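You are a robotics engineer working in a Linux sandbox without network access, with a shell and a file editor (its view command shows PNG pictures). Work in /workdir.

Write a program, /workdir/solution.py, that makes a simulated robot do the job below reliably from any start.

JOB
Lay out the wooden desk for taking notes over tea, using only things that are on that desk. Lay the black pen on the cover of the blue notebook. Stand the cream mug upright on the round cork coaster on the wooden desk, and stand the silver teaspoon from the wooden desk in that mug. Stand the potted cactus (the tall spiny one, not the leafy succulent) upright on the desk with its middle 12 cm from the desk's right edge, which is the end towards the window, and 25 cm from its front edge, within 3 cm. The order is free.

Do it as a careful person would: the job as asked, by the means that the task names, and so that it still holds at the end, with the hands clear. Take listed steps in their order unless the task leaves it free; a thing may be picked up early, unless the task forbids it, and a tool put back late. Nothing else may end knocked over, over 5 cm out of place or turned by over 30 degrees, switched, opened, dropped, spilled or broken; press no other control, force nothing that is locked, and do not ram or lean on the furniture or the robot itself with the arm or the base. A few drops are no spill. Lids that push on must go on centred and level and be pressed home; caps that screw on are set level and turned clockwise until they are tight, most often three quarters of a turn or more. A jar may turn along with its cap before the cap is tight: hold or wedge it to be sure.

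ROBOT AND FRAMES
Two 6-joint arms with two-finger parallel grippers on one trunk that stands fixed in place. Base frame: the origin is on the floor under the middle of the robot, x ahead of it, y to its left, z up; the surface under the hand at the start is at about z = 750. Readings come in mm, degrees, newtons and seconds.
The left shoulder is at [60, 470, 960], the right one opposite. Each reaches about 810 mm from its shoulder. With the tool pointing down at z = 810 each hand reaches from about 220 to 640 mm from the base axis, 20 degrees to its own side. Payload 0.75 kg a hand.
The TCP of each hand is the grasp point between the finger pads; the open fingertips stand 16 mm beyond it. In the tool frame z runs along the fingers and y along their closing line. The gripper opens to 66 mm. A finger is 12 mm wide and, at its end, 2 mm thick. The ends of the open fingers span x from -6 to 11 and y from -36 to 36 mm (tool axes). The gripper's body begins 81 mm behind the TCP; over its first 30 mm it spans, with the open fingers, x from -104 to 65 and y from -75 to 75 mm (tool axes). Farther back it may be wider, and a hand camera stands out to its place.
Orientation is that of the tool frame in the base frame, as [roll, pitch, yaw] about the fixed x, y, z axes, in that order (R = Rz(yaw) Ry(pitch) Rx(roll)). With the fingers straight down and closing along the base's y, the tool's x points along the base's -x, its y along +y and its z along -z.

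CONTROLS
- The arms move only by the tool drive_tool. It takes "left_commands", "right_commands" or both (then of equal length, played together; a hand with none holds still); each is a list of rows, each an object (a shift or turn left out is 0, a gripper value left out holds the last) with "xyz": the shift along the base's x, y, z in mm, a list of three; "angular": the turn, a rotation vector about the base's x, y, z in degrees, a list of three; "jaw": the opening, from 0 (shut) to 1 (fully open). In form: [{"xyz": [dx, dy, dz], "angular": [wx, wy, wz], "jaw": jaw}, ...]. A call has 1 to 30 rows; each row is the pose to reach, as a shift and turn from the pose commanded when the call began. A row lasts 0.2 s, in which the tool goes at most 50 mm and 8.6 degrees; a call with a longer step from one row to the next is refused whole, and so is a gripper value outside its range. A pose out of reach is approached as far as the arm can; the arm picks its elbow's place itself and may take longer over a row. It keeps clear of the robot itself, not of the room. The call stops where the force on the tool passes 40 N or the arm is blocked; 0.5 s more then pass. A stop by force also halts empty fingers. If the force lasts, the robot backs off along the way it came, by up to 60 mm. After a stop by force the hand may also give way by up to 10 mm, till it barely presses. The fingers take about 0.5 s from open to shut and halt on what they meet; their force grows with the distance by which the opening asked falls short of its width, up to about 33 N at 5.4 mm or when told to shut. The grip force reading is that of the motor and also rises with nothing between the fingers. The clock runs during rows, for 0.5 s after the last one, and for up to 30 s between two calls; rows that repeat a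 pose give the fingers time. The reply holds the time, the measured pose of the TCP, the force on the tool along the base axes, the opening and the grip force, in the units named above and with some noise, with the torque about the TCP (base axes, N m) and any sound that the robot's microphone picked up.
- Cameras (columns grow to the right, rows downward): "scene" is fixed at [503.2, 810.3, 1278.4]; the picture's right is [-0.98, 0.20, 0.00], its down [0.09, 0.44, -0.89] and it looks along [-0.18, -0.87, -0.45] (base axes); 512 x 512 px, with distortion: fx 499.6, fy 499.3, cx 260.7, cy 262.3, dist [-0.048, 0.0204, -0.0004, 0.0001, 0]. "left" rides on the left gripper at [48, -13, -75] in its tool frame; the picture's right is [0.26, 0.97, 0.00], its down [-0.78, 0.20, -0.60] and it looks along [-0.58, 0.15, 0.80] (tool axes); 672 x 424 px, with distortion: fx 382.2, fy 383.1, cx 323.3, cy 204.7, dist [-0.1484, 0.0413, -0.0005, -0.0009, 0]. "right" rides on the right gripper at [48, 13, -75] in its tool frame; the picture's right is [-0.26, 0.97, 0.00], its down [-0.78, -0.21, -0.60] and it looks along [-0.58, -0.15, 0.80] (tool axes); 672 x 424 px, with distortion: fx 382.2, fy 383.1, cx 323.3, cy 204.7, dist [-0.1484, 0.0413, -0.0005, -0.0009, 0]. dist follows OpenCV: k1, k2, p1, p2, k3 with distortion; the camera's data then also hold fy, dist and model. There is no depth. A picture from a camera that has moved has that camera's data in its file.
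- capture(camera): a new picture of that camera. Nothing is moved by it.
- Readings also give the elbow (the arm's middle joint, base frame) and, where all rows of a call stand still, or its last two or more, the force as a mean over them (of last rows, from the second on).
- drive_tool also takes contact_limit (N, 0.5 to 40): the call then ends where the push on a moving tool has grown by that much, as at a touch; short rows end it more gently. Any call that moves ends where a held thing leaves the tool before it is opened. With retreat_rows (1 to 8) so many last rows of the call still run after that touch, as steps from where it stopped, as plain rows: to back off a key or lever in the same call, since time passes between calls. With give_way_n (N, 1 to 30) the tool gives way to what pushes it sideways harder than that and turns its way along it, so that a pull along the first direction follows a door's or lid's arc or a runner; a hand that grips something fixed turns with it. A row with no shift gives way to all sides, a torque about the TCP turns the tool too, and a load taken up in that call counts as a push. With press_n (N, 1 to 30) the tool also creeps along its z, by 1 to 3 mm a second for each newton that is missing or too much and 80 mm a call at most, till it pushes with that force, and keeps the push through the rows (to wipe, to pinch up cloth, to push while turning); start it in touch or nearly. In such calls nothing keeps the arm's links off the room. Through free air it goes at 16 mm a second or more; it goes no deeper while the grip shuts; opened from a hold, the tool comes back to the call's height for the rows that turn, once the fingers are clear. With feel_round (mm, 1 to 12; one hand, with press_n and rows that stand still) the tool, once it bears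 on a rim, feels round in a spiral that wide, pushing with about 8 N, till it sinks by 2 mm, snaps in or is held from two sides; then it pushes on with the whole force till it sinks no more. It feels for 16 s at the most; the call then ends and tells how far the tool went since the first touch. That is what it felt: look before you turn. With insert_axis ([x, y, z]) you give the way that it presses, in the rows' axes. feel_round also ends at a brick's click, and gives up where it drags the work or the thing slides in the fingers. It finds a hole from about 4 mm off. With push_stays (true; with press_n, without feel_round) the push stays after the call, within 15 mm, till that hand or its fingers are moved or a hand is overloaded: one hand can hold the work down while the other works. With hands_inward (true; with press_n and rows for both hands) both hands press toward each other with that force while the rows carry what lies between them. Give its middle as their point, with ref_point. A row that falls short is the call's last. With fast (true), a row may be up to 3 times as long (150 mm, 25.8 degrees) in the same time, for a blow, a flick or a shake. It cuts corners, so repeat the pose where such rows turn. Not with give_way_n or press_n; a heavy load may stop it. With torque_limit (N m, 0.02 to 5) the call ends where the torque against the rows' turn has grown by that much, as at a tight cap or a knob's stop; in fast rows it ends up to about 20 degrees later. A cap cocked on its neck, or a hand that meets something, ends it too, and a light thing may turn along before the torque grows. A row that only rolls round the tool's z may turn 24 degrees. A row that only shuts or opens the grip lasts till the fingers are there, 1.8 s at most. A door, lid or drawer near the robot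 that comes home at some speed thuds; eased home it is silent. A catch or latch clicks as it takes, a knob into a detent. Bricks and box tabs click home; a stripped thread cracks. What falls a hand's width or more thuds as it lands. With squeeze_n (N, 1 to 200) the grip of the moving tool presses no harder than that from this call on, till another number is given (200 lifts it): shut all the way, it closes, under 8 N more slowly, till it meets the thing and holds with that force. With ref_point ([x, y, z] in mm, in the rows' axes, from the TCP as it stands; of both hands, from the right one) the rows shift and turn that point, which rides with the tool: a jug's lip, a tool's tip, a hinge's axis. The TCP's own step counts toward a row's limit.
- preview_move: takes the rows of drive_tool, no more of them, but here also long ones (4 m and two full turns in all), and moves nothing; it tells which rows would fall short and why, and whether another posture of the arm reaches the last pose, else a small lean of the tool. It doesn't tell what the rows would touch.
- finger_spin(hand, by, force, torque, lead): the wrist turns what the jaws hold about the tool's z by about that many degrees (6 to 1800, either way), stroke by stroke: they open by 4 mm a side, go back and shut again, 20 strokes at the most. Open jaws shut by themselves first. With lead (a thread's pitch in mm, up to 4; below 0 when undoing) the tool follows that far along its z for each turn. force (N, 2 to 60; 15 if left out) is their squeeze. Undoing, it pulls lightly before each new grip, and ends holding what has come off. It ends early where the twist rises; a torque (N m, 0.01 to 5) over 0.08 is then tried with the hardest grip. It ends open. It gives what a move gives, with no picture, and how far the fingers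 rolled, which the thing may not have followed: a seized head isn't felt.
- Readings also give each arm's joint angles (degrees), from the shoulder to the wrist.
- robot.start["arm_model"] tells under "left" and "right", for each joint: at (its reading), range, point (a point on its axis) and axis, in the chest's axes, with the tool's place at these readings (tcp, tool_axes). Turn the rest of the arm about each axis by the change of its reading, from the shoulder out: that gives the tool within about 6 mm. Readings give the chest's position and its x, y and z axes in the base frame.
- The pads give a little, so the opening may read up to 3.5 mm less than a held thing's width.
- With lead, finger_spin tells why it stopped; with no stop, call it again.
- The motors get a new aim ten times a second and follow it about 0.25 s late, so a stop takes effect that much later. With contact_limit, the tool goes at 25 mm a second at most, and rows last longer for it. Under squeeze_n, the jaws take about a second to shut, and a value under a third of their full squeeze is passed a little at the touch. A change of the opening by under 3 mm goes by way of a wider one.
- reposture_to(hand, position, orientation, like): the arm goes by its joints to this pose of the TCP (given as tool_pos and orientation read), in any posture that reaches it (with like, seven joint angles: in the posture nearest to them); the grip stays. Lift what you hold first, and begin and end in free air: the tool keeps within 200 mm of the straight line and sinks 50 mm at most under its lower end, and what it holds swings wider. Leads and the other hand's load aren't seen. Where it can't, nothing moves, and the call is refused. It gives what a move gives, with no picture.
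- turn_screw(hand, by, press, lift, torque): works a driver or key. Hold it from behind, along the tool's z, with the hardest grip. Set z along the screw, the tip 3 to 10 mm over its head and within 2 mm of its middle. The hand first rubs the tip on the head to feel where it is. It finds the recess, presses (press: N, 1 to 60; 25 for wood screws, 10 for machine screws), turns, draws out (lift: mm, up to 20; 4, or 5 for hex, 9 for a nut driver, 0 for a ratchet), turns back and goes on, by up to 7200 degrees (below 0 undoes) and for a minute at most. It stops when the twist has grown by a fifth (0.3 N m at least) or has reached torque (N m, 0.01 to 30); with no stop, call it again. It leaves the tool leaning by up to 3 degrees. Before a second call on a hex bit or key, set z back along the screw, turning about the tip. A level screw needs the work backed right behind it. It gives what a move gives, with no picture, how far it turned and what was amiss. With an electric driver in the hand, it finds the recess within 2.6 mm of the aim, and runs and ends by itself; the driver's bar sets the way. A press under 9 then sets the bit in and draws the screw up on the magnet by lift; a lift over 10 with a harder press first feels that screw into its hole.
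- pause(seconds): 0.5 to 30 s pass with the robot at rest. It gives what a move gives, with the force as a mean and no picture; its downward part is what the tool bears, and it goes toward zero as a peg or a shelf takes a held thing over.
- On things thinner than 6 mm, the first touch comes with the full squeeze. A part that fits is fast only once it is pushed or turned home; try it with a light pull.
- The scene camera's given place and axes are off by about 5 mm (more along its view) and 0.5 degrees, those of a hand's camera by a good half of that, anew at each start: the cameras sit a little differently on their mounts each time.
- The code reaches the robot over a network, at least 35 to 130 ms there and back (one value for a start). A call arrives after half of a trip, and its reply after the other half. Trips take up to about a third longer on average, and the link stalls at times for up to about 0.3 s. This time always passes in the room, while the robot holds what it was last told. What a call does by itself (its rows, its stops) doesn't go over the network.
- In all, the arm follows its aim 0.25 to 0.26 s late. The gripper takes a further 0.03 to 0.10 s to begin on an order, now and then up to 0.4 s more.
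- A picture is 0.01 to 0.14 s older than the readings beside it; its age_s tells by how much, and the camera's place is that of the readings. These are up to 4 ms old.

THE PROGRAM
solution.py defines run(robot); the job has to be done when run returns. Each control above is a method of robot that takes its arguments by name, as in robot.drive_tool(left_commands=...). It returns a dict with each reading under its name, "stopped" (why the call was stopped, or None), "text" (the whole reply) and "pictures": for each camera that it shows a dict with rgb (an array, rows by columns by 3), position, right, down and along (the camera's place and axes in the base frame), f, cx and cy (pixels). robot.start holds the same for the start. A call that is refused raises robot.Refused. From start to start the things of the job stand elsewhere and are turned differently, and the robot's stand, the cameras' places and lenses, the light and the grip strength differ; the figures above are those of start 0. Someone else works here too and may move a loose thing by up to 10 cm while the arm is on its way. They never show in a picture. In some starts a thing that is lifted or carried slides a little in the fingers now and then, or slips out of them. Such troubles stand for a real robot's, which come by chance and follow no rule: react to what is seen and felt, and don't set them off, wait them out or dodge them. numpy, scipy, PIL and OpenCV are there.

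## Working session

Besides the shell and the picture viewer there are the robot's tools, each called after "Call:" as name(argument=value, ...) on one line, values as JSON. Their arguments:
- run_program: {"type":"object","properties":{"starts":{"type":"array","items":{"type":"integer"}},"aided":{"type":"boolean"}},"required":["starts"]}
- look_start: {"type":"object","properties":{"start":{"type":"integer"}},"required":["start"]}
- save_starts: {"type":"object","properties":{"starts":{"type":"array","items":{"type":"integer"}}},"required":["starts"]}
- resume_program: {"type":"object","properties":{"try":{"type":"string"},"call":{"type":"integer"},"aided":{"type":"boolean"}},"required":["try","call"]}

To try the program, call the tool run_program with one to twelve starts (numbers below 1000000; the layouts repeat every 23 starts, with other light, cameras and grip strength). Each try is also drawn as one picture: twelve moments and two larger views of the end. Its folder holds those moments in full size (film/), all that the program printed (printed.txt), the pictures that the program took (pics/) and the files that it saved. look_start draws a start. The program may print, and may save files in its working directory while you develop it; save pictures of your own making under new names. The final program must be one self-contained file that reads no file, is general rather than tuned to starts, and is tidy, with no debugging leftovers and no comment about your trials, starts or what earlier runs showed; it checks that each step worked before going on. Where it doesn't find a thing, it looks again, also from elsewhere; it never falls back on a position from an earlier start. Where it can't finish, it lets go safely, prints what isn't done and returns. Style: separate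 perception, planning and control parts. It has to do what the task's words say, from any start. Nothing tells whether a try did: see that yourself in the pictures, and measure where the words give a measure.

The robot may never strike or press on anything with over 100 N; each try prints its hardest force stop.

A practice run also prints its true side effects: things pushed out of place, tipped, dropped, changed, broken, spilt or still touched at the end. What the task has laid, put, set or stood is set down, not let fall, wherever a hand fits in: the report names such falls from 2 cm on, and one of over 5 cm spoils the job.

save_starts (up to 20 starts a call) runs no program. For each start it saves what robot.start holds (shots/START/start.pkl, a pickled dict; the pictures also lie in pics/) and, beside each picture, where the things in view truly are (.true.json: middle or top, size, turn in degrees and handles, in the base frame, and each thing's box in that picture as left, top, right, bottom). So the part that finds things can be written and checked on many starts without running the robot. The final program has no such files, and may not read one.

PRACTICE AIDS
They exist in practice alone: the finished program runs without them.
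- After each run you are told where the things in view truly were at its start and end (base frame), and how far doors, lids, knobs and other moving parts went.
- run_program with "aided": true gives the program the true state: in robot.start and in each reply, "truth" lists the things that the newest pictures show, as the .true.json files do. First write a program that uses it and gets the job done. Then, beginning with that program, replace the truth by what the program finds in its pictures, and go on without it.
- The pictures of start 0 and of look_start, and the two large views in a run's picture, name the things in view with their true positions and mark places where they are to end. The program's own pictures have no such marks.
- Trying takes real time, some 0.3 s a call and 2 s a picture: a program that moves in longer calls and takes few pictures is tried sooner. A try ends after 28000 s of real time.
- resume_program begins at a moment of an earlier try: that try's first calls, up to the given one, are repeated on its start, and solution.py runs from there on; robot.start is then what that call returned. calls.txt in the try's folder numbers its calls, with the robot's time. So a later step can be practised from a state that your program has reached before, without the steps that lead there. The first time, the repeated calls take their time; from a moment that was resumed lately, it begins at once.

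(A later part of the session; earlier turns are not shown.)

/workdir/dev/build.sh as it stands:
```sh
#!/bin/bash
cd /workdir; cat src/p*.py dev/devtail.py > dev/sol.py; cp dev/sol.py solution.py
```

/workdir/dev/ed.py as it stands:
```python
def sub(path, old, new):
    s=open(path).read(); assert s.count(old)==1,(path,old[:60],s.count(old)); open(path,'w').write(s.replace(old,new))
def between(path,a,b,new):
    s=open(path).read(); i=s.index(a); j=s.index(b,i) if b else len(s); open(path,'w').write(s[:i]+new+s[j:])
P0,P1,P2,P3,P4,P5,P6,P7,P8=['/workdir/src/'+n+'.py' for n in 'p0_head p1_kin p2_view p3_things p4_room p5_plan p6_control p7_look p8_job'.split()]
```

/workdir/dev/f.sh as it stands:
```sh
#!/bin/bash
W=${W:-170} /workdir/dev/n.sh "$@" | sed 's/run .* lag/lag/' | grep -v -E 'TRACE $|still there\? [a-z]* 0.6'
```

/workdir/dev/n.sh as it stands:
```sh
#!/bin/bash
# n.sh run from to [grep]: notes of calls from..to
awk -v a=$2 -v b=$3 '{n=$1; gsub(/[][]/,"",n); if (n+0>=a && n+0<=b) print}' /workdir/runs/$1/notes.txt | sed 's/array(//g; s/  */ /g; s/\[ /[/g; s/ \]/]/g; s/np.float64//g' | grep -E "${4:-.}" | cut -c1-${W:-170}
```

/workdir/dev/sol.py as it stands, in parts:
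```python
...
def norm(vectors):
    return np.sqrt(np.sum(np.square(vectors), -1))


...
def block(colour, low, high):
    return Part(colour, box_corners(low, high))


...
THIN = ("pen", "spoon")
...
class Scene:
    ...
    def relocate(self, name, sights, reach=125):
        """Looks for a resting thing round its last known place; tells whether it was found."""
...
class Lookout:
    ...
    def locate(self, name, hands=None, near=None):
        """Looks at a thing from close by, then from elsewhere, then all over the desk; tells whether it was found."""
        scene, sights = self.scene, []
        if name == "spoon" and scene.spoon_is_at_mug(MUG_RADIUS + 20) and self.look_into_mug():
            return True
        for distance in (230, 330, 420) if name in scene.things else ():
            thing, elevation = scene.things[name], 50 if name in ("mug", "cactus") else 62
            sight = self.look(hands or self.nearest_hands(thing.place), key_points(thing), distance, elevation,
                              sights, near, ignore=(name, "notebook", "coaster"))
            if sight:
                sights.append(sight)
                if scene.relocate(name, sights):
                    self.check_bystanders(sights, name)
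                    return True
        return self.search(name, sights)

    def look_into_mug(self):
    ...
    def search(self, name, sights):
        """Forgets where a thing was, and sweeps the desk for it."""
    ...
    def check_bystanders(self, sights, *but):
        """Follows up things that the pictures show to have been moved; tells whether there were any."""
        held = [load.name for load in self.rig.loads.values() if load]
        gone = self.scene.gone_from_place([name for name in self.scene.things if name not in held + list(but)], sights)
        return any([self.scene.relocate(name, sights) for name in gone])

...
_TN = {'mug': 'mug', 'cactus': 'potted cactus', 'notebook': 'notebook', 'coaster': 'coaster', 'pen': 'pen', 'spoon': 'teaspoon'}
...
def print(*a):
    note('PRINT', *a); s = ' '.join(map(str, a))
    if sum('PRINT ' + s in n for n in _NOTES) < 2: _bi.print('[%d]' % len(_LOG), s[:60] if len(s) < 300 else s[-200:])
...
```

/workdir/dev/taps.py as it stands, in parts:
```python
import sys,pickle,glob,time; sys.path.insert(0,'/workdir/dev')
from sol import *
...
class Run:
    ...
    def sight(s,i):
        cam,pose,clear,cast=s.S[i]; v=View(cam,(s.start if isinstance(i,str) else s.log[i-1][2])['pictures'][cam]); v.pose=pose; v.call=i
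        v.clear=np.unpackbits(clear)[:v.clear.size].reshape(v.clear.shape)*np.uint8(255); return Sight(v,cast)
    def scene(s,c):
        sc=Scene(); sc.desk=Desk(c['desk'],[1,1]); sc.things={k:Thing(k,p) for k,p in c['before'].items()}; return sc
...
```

```bash
cd /workdir && python3 - <<'EOF'
import sys; sys.path.insert(0,'/workdir/dev')
from ed import *
sub(P7,'''        scene, sights = self.scene, []
        if name == "spoon" and scene.spoon_is_at_mug''','''        scene, sights, found = self.scene, [], False
        if name == "spoon" and scene.spoon_is_at_mug''')
sub(P7,'''                if scene.relocate(name, sights):
                    self.check_bystanders(sights, name)
                    return True
        return self.search(name, sights)
''','''                found = scene.relocate(name, sights)
                if found and scene.things[name].seen > 0.75:
                    break
        if not found:
            return self.search(name, sights)
        self.check_bystanders(sights, name)
        return True
''')
EOF
dev/build.sh; cat > dev/pen3.py <<'EOF'
# thin things with and without the page-edge mask, on all tapped looks
import sys; sys.path.insert(0,'/workdir/dev')
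from taps import *
edges=sol.PAGE_EDGES; n=0; D=[]
for f in sorted(glob.glob('runs/0[12]*/taps.pkl'))[int(sys.argv[1])::2]:
    if '702333' in f or f<'runs/014': continue
    r=Run(f[:-9])
    for c in r.calls:
        if c['name'] in THIN and c['fn'] in('relocate','confirm') and len(c['ids'])<4:
            res=[]; t=c['truth'].get(sol._TN[c['name']])
            for e in ([],edges):
                sol.PAGE_EDGES=e or [block('grey',(0,0,-2000),(1,1,-1999))]; sc=r.scene(c); ok=getattr(sc,c['fn'])(c['name'],[r.sight(i) for i in c['ids']]); th=sc.things[c['name']]
                res.append((bool(ok),th.place,th.support,th.seen,t and round(norm((th.place-t['centre'])[:2]))))
            n+=1; a,b=res; D.append(b[2]-a[2])
            if a[0]!=b[0] or norm(a[1]-b[1])>6: print(r.d[5:],c['call'],c['fn'],c['name'],[(x[0],round(x[2],2),round(x[3],2),x[4]) for x in res])
print(n,'support change',np.percentile(D,[0,2,50,98,100]))
EOF
(OMP_NUM_THREADS=1 python3 dev/pen3.py 0 & OMP_NUM_THREADS=1 python3 dev/pen3.py 1; wait)
```

```text
015_start2 59 relocate pen [(True, 0.69, 0.87, 15), (True, 0.63, 0.99, 9)]
258 support change [-0.06  0.    0.    0.01  0.03]
015_start4 154 relocate pen [(True, 0.71, 1.0, 10), (True, 0.76, 0.87, 15)]
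286 support change [-0.    0.    0.    0.01  0.05]
```

Call:
run_program(starts=[702333,31877,150212,377401,529930,640058,845119], aided=true)

```text
start 702333: the program ran to its end; ended at 352 s after 191 calls; force stops 1, the hardest at 40 N; side effects: none; picture: runs/026_start702333/film.png
truly, at the start (base frame, mm): potted cactus middle [557.0, -303.0, 811.0], turned 94.0 degrees; desk window end top [320.0, -180.0, 750.0], turned -90.0 degrees; pen middle [238.0, -31.0, 755.0], turned -154.0 degrees; notebook middle [422.0, 166.0, 756.0], turned 93.0 degrees; mug middle [600.0, 44.0, 797.0], turned -77.0 degrees; coaster top [393.0, -153.0, 756.0], turned -174.0 degrees; teaspoon middle [267.0, -157.0, 757.0], turned 75.0 degrees; coaster middle [393.0, -153.0, 753.0], turned -174.0 degrees; night mode button middle [675.0, -139.0, 888.0], slid to -0.0 (shut 0.0, open 1.0); monitor power button middle [675.0, -139.0, 865.0], slid to -0.0 (shut 0.0, open 1.0); mouse battery cover middle [618.0, 298.0, 778.0], turned -102.0 degrees; computer mouse middle [641.0, 293.0, 764.0], turned -102.0 degrees; menu mouse button middle [667.0, 272.0, 777.0], slid to -0.0 (shut 0.0, open 1.0)
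truly, at the end (base frame, mm): potted cactus middle [421.0, -264.0, 811.0], turned 123.0 degrees; desk window end top [320.0, -180.0, 750.0], turned -90.0 degrees; pen middle [423.0, 170.0, 768.0], turned -179.0 degrees; notebook middle [422.0, 166.0, 756.0], turned 93.0 degrees; mug middle [399.0, -174.0, 803.0], turned -85.0 degrees; coaster top [393.0, -153.0, 756.0], turned -174.0 degrees; teaspoon middle [415.0, -160.0, 825.0], turned 169.0 degrees; mouse battery cover middle [618.0, 298.0, 778.0], turned -102.0 degrees; coaster middle [393.0, -153.0, 753.0], turned -174.0 degrees
truly, parts that move: night mode button slides from 0 (shut) to 1 (open) mm: -0 at the start, -0 to -0 on the way, -0 at the end; monitor power button slides from 0 (shut) to 1 (open) mm: -0 at the start, -0 to -0 on the way, -0 at the end; menu mouse button slides from 0 (shut) to 1 (open) mm: -0 at the start, -0 to -0 on the way, -0 at the end; main mouse button slides from 0 (shut) to 1 (open) mm: -0 at the start, -0 to -0 on the way, -0 at the end; right arrow key slides from 0 (shut) to 1 (open) mm: -0 at the start, -0 to -0 on the way, -0 at the end; scroll wheel turns from 0 (shut) to 360 (open) degrees: -0 at the start, -0 to -0 on the way, -0 at the end; down arrow key slides from 0 (shut) to 1 (open) mm: -0 at the start, -0 to -0 on the way, -0 at the end; monitor screen turns from 0 (shut) to 20 (open) degrees: -0.1 at the start, -0.1 to -0.1 on the way, -0.1 at the end
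[64] mug: things are not where they were
cpu 71 calls 191

start 31877: the program ran to its end; ended at 294 s after 153 calls; force stops 0; side effects: none; picture: runs/026_start31877/film.png
truly, at the start (base frame, mm): potted cactus middle [642.0, -244.0, 811.0], turned -100.0 degrees; desk window end top [370.0, -180.0, 750.0], turned -90.0 degrees; pen middle [326.0, -107.0, 755.0], turned -124.0 degrees; notebook middle [349.0, 212.0, 756.0], turned -34.0 degrees; mug middle [602.0, 69.0, 797.0], turned -1.0 degrees; coaster top [466.0, -31.0, 756.0], turned 109.0 degrees; teaspoon middle [307.0, -268.0, 757.0], turned 85.0 degrees; coaster middle [466.0, -31.0, 753.0], turned 109.0 degrees
truly, at the end (base frame, mm): potted cactus middle [469.0, -265.0, 811.0], turned -130.0 degrees; desk window end top [370.0, -180.0, 750.0], turned -90.0 degrees; pen middle [351.0, 205.0, 768.0], turned -126.0 degrees; notebook middle [349.0, 212.0, 756.0], turned -34.0 degrees; mug middle [483.0, -43.0, 803.0], turned -23.0 degrees; coaster top [466.0, -32.0, 756.0], turned 110.0 degrees; teaspoon middle [471.0, -19.0, 825.0], turned -105.0 degrees
truly, parts that move: main mouse button slides from 0 (shut) to 1 (open) mm: -0 at the start, -0 to -0 on the way, -0 at the end; scroll wheel turns from 0 (shut) to 360 (open) degrees: -0 at the start, -0 to -0 on the way, -0 at the end; menu mouse button slides from 0 (shut) to 1 (open) mm: -0 at the start, -0 to -0 on the way, -0 at the end; touchpad slides from 0 (shut) to 1 (open) mm: -0 at the start, -0 to -0 on the way, -0 at the end; night mode button slides from 0 (shut) to 1 (open) mm: -0 at the start, -0 to -0 on the way, -0 at the end; monitor power button slides from 0 (shut) to 1 (open) mm: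 -0 at the start, -0 to -0 on the way, -0 at the end; monitor screen turns from 0 (shut) to 20 (open) degrees: -0.1 at the start, -0.1 to -0.1 on the way, -0.1 at the end; monitor neck turns from 0 (shut) to -30 (open) degrees: 0 at the start, 0 to 0 on the way, 0 at the end
cpu 59 calls 153

start 150212: the program ran to its end; ended at 359 s after 182 calls; force stops 1, the hardest at 40 N; side effects: none; picture: runs/026_start150212/film.png
truly, at the start (base frame, mm): potted cactus middle [642.0, -244.0, 811.0], turned -100.0 degrees; desk window end top [370.0, -180.0, 750.0], turned -90.0 degrees; pen middle [326.0, -107.0, 755.0], turned -124.0 degrees; notebook middle [349.0, 212.0, 756.0], turned -34.0 degrees; mug middle [602.0, 69.0, 797.0], turned -1.0 degrees; coaster top [466.0, -31.0, 756.0], turned 109.0 degrees; teaspoon middle [307.0, -268.0, 757.0], turned 85.0 degrees; coaster middle [466.0, -31.0, 753.0], turned 109.0 degrees
truly, at the end (base frame, mm): potted cactus middle [469.0, -265.0, 811.0], turned -176.0 degrees; desk window end top [370.0, -180.0, 750.0], turned -90.0 degrees; pen middle [351.0, 210.0, 768.0], turned -123.0 degrees; notebook middle [349.0, 212.0, 756.0], turned -34.0 degrees; mug middle [484.0, -44.0, 803.0], turned -22.0 degrees; coaster top [467.0, -33.0, 756.0], turned 109.0 degrees; teaspoon middle [472.0, -18.0, 825.0], turned -107.0 degrees
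truly, parts that move: main mouse button slides from 0 (shut) to 1 (open) mm: -0 at the start, -0 to -0 on the way, -0 at the end; scroll wheel turns from 0 (shut) to 360 (open) degrees: -0 at the start, -0 to -0 on the way, -0 at the end; menu mouse button slides from 0 (shut) to 1 (open) mm: -0 at the start, -0 to -0 on the way, -0 at the end; right arrow key slides from 0 (shut) to 1 (open) mm: -0 at the start, -0 to -0 on the way, -0 at the end; end key slides from 0 (shut) to 1 (open) mm: -0 at the start, -0 to -0 on the way, -0 at the end; touchpad slides from 0 (shut) to 1 (open) mm: -0 at the start, -0 to -0 on the way, -0 at the end; night mode button slides from 0 (shut) to 1 (open) mm: -0 at the start, -0 to -0 on the way, -0 at the end; monitor power button slides from 0 (shut) to 1 (open) mm: -0 at the start, -0 to -0 on the way, -0 at the end
cpu 67 calls 182

start 377401: the program ran to its end; ended at 320 s after 161 calls; force stops 0; side effects: none; picture: runs/026_start377401/film.png
truly, at the start (base frame, mm): potted cactus middle [611.0, -307.0, 811.0], turned -60.0 degrees; desk window end top [370.0, -180.0, 750.0], turned -90.0 degrees; pen middle [260.0, -57.0, 755.0], turned -87.0 degrees; notebook middle [397.0, 215.0, 756.0], turned 87.0 degrees; mug middle [558.0, 27.0, 797.0], turned -44.0 degrees; coaster top [397.0, -113.0, 756.0], turned 177.0 degrees; teaspoon middle [287.0, -299.0, 757.0], turned -74.0 degrees; coaster middle [397.0, -113.0, 753.0], turned 177.0 degrees
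truly, at the end (base frame, mm): potted cactus middle [471.0, -263.0, 811.0], turned -15.0 degrees; desk window end top [370.0, -180.0, 750.0], turned -90.0 degrees; pen middle [397.0, 218.0, 768.0], turned -4.0 degrees; notebook middle [397.0, 215.0, 756.0], turned 87.0 degrees; mug middle [401.0, -133.0, 803.0], turned -85.0 degrees; coaster top [397.0, -113.0, 756.0], turned 177.0 degrees; teaspoon middle [398.0, -98.0, 824.0], turned -79.0 degrees
truly, parts that move: main mouse button slides from 0 (shut) to 1 (open) mm: -0 at the start, -0 to -0 on the way, -0 at the end; scroll wheel turns from 0 (shut) to 360 (open) degrees: -0 at the start, -0 to -0 on the way, -0 at the end; menu mouse button slides from 0 (shut) to 1 (open) mm: -0 at the start, -0 to -0 on the way, -0 at the end; touchpad slides from 0 (shut) to 1 (open) mm: -0 at the start, -0 to -0 on the way, -0 at the end; night mode button slides from 0 (shut) to 1 (open) mm: -0 at the start, -0 to -0 on the way, -0 at the end; monitor power button slides from 0 (shut) to 1 (open) mm: -0 at the start, -0 to -0 on the way, -0 at the end; monitor screen turns from 0 (shut) to 20 (open) degrees: -0.1 at the start, -0.1 to -0.1 on the way, -0.1 at the end; monitor neck turns from 0 (shut) to -30 (open) degrees: 0 at the start, 0 to 0 on the way, 0 at the end
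cpu 62 calls 161

start 529930: the program ran to its end; ended at 318 s after 163 calls; force stops 0; side effects: none; picture: runs/026_start529930/film.png
truly, at the start (base frame, mm): potted cactus middle [715.0, -299.0, 811.0], turned -162.0 degrees; desk window end top [320.0, -230.0, 750.0], turned -90.0 degrees; pen middle [301.0, -154.0, 755.0], turned -41.0 degrees; notebook middle [315.0, 91.0, 756.0], turned 172.0 degrees; mug middle [514.0, -15.0, 797.0], turned -18.0 degrees; coaster top [440.0, -170.0, 756.0], turned -90.0 degrees; teaspoon middle [292.0, -347.0, 757.0], turned -123.0 degrees; coaster middle [440.0, -170.0, 753.0], turned -90.0 degrees; night mode button middle [675.0, -189.0, 888.0], slid to -0.0 (shut 0.0, open 1.0); monitor power button middle [675.0, -189.0, 865.0], slid to -0.0 (shut 0.0, open 1.0)
truly, at the end (base frame, mm): potted cactus middle [426.0, -310.0, 811.0], turned -162.0 degrees; desk window end top [320.0, -230.0, 750.0], turned -90.0 degrees; pen middle [285.0, 100.0, 768.0], turned -99.0 degrees; notebook middle [315.0, 91.0, 756.0], turned 172.0 degrees; mug middle [450.0, -153.0, 803.0], turned 58.0 degrees; coaster top [440.0, -170.0, 756.0], turned -90.0 degrees; teaspoon middle [435.0, -150.0, 825.0], turned -83.0 degrees; coaster middle [440.0, -170.0, 753.0], turned -90.0 degrees; flask lid middle [400.0, 850.0, 922.0], turned -90.0 degrees
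truly, parts that move: night mode button slides from 0 (shut) to 1 (open) mm: -0 at the start, -0 to -0 on the way, -0 at the end; monitor power button slides from 0 (shut) to 1 (open) mm: -0 at the start, -0 to -0 on the way, -0 at the end; main mouse button slides from 0 (shut) to 1 (open) mm: -0 at the start, -0 to -0 on the way, -0 at the end; scroll wheel turns from 0 (shut) to 360 (open) degrees: -0 at the start, -0 to -0 on the way, -0 at the end; menu mouse button slides from 0 (shut) to 1 (open) mm: -0 at the start, -0 to -0 on the way, -0 at the end; right arrow key slides from 0 (shut) to 1 (open) mm: -0 at the start, -0 to -0 on the way, -0 at the end; down arrow key slides from 0 (shut) to 1 (open) mm: -0 at the start, -0 to -0 on the way, -0 at the end; left arrow key slides from 0 (shut) to 1 (open) mm: -0 at the start, -0 to -0 on the way, -0 at the end
cpu 64 calls 163

start 640058: the program ran to its end; ended at 360 s after 175 calls; force stops 0; side effects: none; picture: runs/026_start640058/film.png
truly, at the start (base frame, mm): potted cactus middle [710.0, -340.0, 811.0], turned -81.0 degrees; desk window end top [320.0, -180.0, 750.0], turned -90.0 degrees; pen middle [408.0, -9.0, 755.0], turned 177.0 degrees; notebook middle [340.0, 149.0, 756.0], turned -146.0 degrees; mug middle [603.0, -70.0, 797.0], turned -41.0 degrees; coaster top [328.0, -111.0, 756.0], turned -78.0 degrees; teaspoon middle [281.0, -310.0, 757.0], turned -175.0 degrees; coaster middle [328.0, -111.0, 753.0], turned -78.0 degrees; night mode button middle [675.0, -139.0, 888.0], slid to -0.0 (shut 0.0, open 1.0); monitor power button middle [675.0, -139.0, 865.0], slid to -0.0 (shut 0.0, open 1.0)
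truly, at the end (base frame, mm): potted cactus middle [423.0, -265.0, 811.0], turned -6.0 degrees; desk window end top [320.0, -180.0, 750.0], turned -90.0 degrees; pen middle [331.0, 151.0, 767.0], turned -56.0 degrees; notebook middle [340.0, 149.0, 756.0], turned -146.0 degrees; mug middle [334.0, -93.0, 803.0], turned 70.0 degrees; coaster top [328.0, -111.0, 756.0], turned -78.0 degrees; teaspoon middle [321.0, -94.0, 824.0], turned -59.0 degrees; mouse battery cover middle [618.0, 298.0, 778.0], turned -102.0 degrees
truly, parts that move: night mode button slides from 0 (shut) to 1 (open) mm: -0 at the start, -0 to -0 on the way, -0 at the end; monitor power button slides from 0 (shut) to 1 (open) mm: -0 at the start, -0 to -0 on the way, -0 at the end; main mouse button slides from 0 (shut) to 1 (open) mm: -0 at the start, -0 to -0 on the way, -0 at the end; scroll wheel turns from 0 (shut) to 360 (open) degrees: -0 at the start, -0 to -0 on the way, -0 at the end; menu mouse button slides from 0 (shut) to 1 (open) mm: -0 at the start, -0 to -0 on the way, -0 at the end; touchpad slides from 0 (shut) to 1 (open) mm: -0 at the start, -0 to -0 on the way, -0 at the end; monitor screen turns from 0 (shut) to 20 (open) degrees: -0.1 at the start, -0.1 to -0.1 on the way, -0.1 at the end; monitor neck turns from 0 (shut) to -30 (open) degrees: 0 at the start, 0 to 0 on the way, 0 at the end
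[37] pen: it is not where it was
cpu 67 calls 175

start 845119: the program ran to its end; ended at 397 s after 200 calls; force stops 0; side effects: none; picture: runs/026_start845119/film.png
truly, at the start (base frame, mm): potted cactus middle [500.0, -242.0, 811.0], turned -136.0 degrees; desk window end top [270.0, -180.0, 750.0], turned -90.0 degrees; pen middle [234.0, -23.0, 755.0], turned 133.0 degrees; notebook middle [316.0, 207.0, 756.0], turned -93.0 degrees; mug middle [562.0, -121.0, 797.0], turned 39.0 degrees; coaster top [390.0, -120.0, 756.0], turned -90.0 degrees; teaspoon middle [218.0, -235.0, 757.0], turned 48.0 degrees; coaster middle [390.0, -120.0, 753.0], turned -90.0 degrees; night mode button middle [625.0, -139.0, 888.0], slid to -0.0 (shut 0.0, open 1.0); monitor power button middle [625.0, -139.0, 865.0], slid to -0.0 (shut 0.0, open 1.0); mouse battery cover middle [568.0, 298.0, 778.0], turned -102.0 degrees; monitor screen middle [763.0, 69.0, 970.0], turned to -0.1 degrees (shut 0.0, open 20.0); menu mouse button middle [617.0, 272.0, 777.0], slid to -0.0 (shut 0.0, open 1.0); computer mouse middle [591.0, 293.0, 764.0], turned -102.0 degrees; mouse mat middle [601.0, 301.0, 751.0], turned -99.0 degrees
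truly, at the end (base frame, mm): potted cactus middle [369.0, -263.0, 811.0], turned -106.0 degrees; desk window end top [270.0, -180.0, 750.0], turned -90.0 degrees; pen middle [320.0, 204.0, 768.0], turned 163.0 degrees; notebook middle [316.0, 207.0, 756.0], turned -93.0 degrees; mug middle [383.0, -101.0, 803.0], turned 111.0 degrees; coaster top [390.0, -120.0, 756.0], turned -90.0 degrees; teaspoon middle [385.0, -101.0, 824.0], turned -78.0 degrees; mouse battery cover middle [568.0, 298.0, 778.0], turned -102.0 degrees; computer mouse middle [591.0, 293.0, 764.0], turned -102.0 degrees; main mouse button middle [623.0, 300.0, 778.0], slid to -0.0 (shut 0.0, open 1.0); right arrow key middle [654.0, 520.0, 787.0], slid to -0.0 (shut 0.0, open 1.0); scroll wheel middle [622.0, 286.0, 778.0], turned to -0.0 degrees (shut 0.0, open 360.0); down arrow key middle [654.0, 538.0, 787.0], slid to -0.0 (shut 0.0, open 1.0); mouse mat middle [601.0, 301.0, 751.0], turned -99.0 degrees
truly, parts that move: night mode button slides from 0 (shut) to 1 (open) mm: -0 at the start, -0 to -0 on the way, -0 at the end; monitor power button slides from 0 (shut) to 1 (open) mm: -0 at the start, -0 to -0 on the way, -0 at the end; monitor screen turns from 0 (shut) to 20 (open) degrees: -0.1 at the start, -0.1 to -0.1 on the way, -0.1 at the end; menu mouse button slides from 0 (shut) to 1 (open) mm: -0 at the start, -0 to -0 on the way, -0 at the end; touchpad slides from 0 (shut) to 1 (open) mm: -0 at the start, -0 to -0 on the way, -0 at the end; backspace key slides from 0 (shut) to 1 (open) mm: -0 at the start, -0 to -0 on the way, -0 at the end; delete key slides from 0 (shut) to 1 (open) mm: -0 at the start, -0 to -0 on the way, -0 at the end; main mouse button slides from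 0 (shut) to 1 (open) mm: -0 at the start, -0 to -0 on the way, -0 at the end
cpu 94 calls 200
```

```bash
cd /workdir && W=170 dev/f.sh 026_start150212 0 200 "FORCE|PRINT" ; echo ------; W=170 dev/f.sh 026_start702333 0 200 "FORCE|PRINT"
```

```text
------
[64] PRINT mug: things are not where they were
[84] FORCE STOP [42.0]
```

```bash
cd /workdir && cat dev/final.py && cat dev/f.sh && wc -l src/*.py
```

```text
# builds the final program: src parts without the development notes
import ast, glob, sys, builtins, re
src=''.join(open(f).read() for f in sorted(glob.glob('/workdir/src/p*.py')))
lines=src.split('\n'); drop=set()
for n in ast.walk(ast.parse(src)):
    if isinstance(n,ast.Expr) and isinstance(n.value,ast.Call) and getattr(n.value.func,'id','')=='note':
        drop|=set(range(n.lineno-1,n.end_lineno))
out='\n'.join(l for i,l in enumerate(lines) if i not in drop).rstrip('\n')+'\n'
out=re.sub(r'\n+(# =+\n# [A-Z])',r'\n\n\n\1',out)
tree=ast.parse(out)
loads={n.id for n in ast.walk(tree) if isinstance(n,ast.Name) and isinstance(n.ctx,ast.Load)}
attrs={n.attr for n in ast.walk(tree) if isinstance(n,ast.Attribute) and isinstance(n.ctx,ast.Load)}
stores={n.id for n in ast.walk(tree) if isinstance(n,ast.Name) and not isinstance(n.ctx,ast.Load)}|{n.name for n in ast.walk(tree) if isinstance(n,(ast.FunctionDef,ast.ClassDef,ast.ExceptHandler)) and n.name}|{n.arg for n in ast.walk(tree) if isinstance(n,ast.arg)}|{(n.asname or n.name) for n in ast.walk(tree) if isinstance(n,ast.alias)}
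print('undefined',loads-stores-set(dir(builtins)))
print('unused',stores-loads-attrs)
print('unused attrs',{n.attr for n in ast.walk(tree) if isinstance(n,ast.Attribute) and isinstance(n.ctx,ast.Store)}-attrs)
for f in ast.walk(tree):
    if isinstance(f,ast.FunctionDef):
        l={n.id for n in ast.walk(f) if isinstance(n,ast.Name) and isinstance(n.ctx,ast.Load)}
        s={n.id for n in ast.walk(f) if isinstance(n,ast.Name) and isinstance(n.ctx,ast.Store)}|{n.arg for n in ast.walk(f) if isinstance(n,ast.arg)}
        if s-l-{'_','self'}: print('unused in',f.name,s-l-{'_','self'})
print('lines',out.count('\n'),'longest',max(map(len,out.split('\n'))))
open('/workdir/dev/final_sol.py','w').write(out)
if 'install' in sys.argv: open('/workdir/solution.py','w').write(out)
#!/bin/bash
W=${W:-170} /workdir/dev/n.sh "$@" | sed 's/run .* lag/lag/' | grep -v -E 'TRACE $|still there\? [a-z]* 0.6'
    20 src/p0_head.py
   145 src/p1_kin.py
   270 src/p2_view.py
   364 src/p3_things.py
   288 src/p4_room.py
   508 src/p5_plan.py
   192 src/p6_control.py
   193 src/p7_look.py
   268 src/p8_job.py
  2248 total
```

```bash
cd /workdir && W=200 dev/f.sh 026_start702333 76 92 ; echo -----; ls runs | grep ^026; for r in runs/026_*; do echo $r; W=170 dev/f.sh $(basename $r) 0 400 "FORCE|PRINT"; done
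```

```text
[76] confirm mug [0.8 1. 0.] 0.0 0.58 0.9
[78] moved left miss [-0.3 0.9 -1.42] lag [-0.11 0.17 1.01 -0.09 -0.25 -0.19] F [-20.4, 16.6, 3.7] 
[79] moved left miss [0.3 0.6 -0.32] lag [0.11 0.3 0.74 -0.16 0.14 0.01] F [-12.1, 12.6, 3.3] 
[80] still there? mug 0.12 0.65 0.74 [0. 0. 0.]
[81] moved left miss [-0.13 -0.36 5.29] lag [-0.16 -0.18 0.8 -0.31 0.41 0.31] F [-18.2, 13.1, 6.7] 
[81] grasp miss [-0.15 -0.33 5.24] [3.98 0.36 -3.42]
[83] TRUE mug [668.0, -2.0, 798.0] yaw -73.0 tilt 0 was [665.0, -2.0, 797.0]
[83] gripped mug 8.1 [0.52 -1.65 8.56]
[84] TRUE held mug [664.0, 6.0, 799.0] off [12.6 1.7 -1.1] in tool [6.8 -5. 9.7] tilt 3 believed 1 gap 6.8
[84] FORCE STOP [42.0]
[85] TRUE held mug [665.0, 6.0, 799.0] off [12.9 1.4 -1.3] in tool [6.9 -4.7 10.1] tilt 3 believed 1 gap 6.6
[85] moved left miss [-0.55 0.51 -10.75] lag [-0.15 4.57 -0.39 -0.3 0.78 0.34] F [27.4, -23.7, -9.6] 
[86] TRUE held mug [638.0, 32.0, 819.0] off [13.9 1.3 -1.4] in tool [7.4 -4.9 10.8] tilt 3 believed 1 gap 6.6
[86] moved left miss [-1.7 0.2 -6.66] lag [-0.18 4.63 -0.24 -1.04 0.89 1.15] F [21.3, -19.0, -10.3] 
[87] TRUE held mug [401.0, -174.0, 838.0] off [14.6 -1.2 -0.6] in tool [8.1 -6.2 10.5] tilt 3 believed 0 gap 6.6
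[87] moved left miss [-1.68 -0.27 4.71] lag [-0.01 3.72 -0.03 -1.34 0.99 1.] F [2.9, -7.1, -7.3] 
[89] TRUE held mug [401.0, -175.0, 840.0] off [14.5 -1.5 -1.2] in tool [7.5 -6. 11.] tilt 3 believed 1 gap 6.6
[89] moved right miss [0.61 0.01 -0.52] lag [0.1 0.14 0.09 -0.6 -0.17 0.22] F [1.6, -0.3, 6.5] 
[90] in grip [(0.67, 1.04, 3, 10), (0.35, 1.2, 3, 24), (0.32, 1.21, 3, 29)]
[90] relocate coaster [388. -153. 750.] [([388.9, -155.6, 750.]), 0.45, 0.79, 0.65), ([389. , -155.4, 750.]), 0.4, 0.79, 0.65), ([404.2, -168.5, 750.]), 0.06, 0.11, 0.69), ([371.1, -164.9, 750.]), 0.0
[91] TRUE held mug [396.0, -175.0, 811.0] off [6.7 0.9 0.5] in tool [4. -4.3 3.5] tilt 1 believed 0 gap 6.6
[91] moved left miss [0.6 -1.29 -2.01] lag [-0.19 1.55 0.1 -0.71 0.87 0.77] F [-10.2, 24.5, 0.2] 
[91] put miss 9 [0.55 -1.3 -2.06]
[92] TRUE held mug [397.0, -174.0, 804.0] off [6. 1.1 0.5] in tool [3.5 -4.1 3.] tilt 1 believed 0 gap 6.6
[92] moved left miss [2.04 -0.18 1.77] lag [-0.03 1.35 -0.36 -0.92 0.46 1.02] F [-1.0, 0.1, 3.2] 
[92] put miss -2 [2.02 -0.21 1.71]
-----
026_start150212
026_start31877
026_start377401
026_start529930
026_start640058
026_start702333
026_start845119
runs/026_start150212
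runs/026_start31877
runs/026_start377401
runs/026_start529930
runs/026_start640058
[37] PRINT pen: it is not where it was
runs/026_start702333
[64] PRINT mug: things are not where they were
[84] FORCE STOP [42.0]
runs/026_start845119
```

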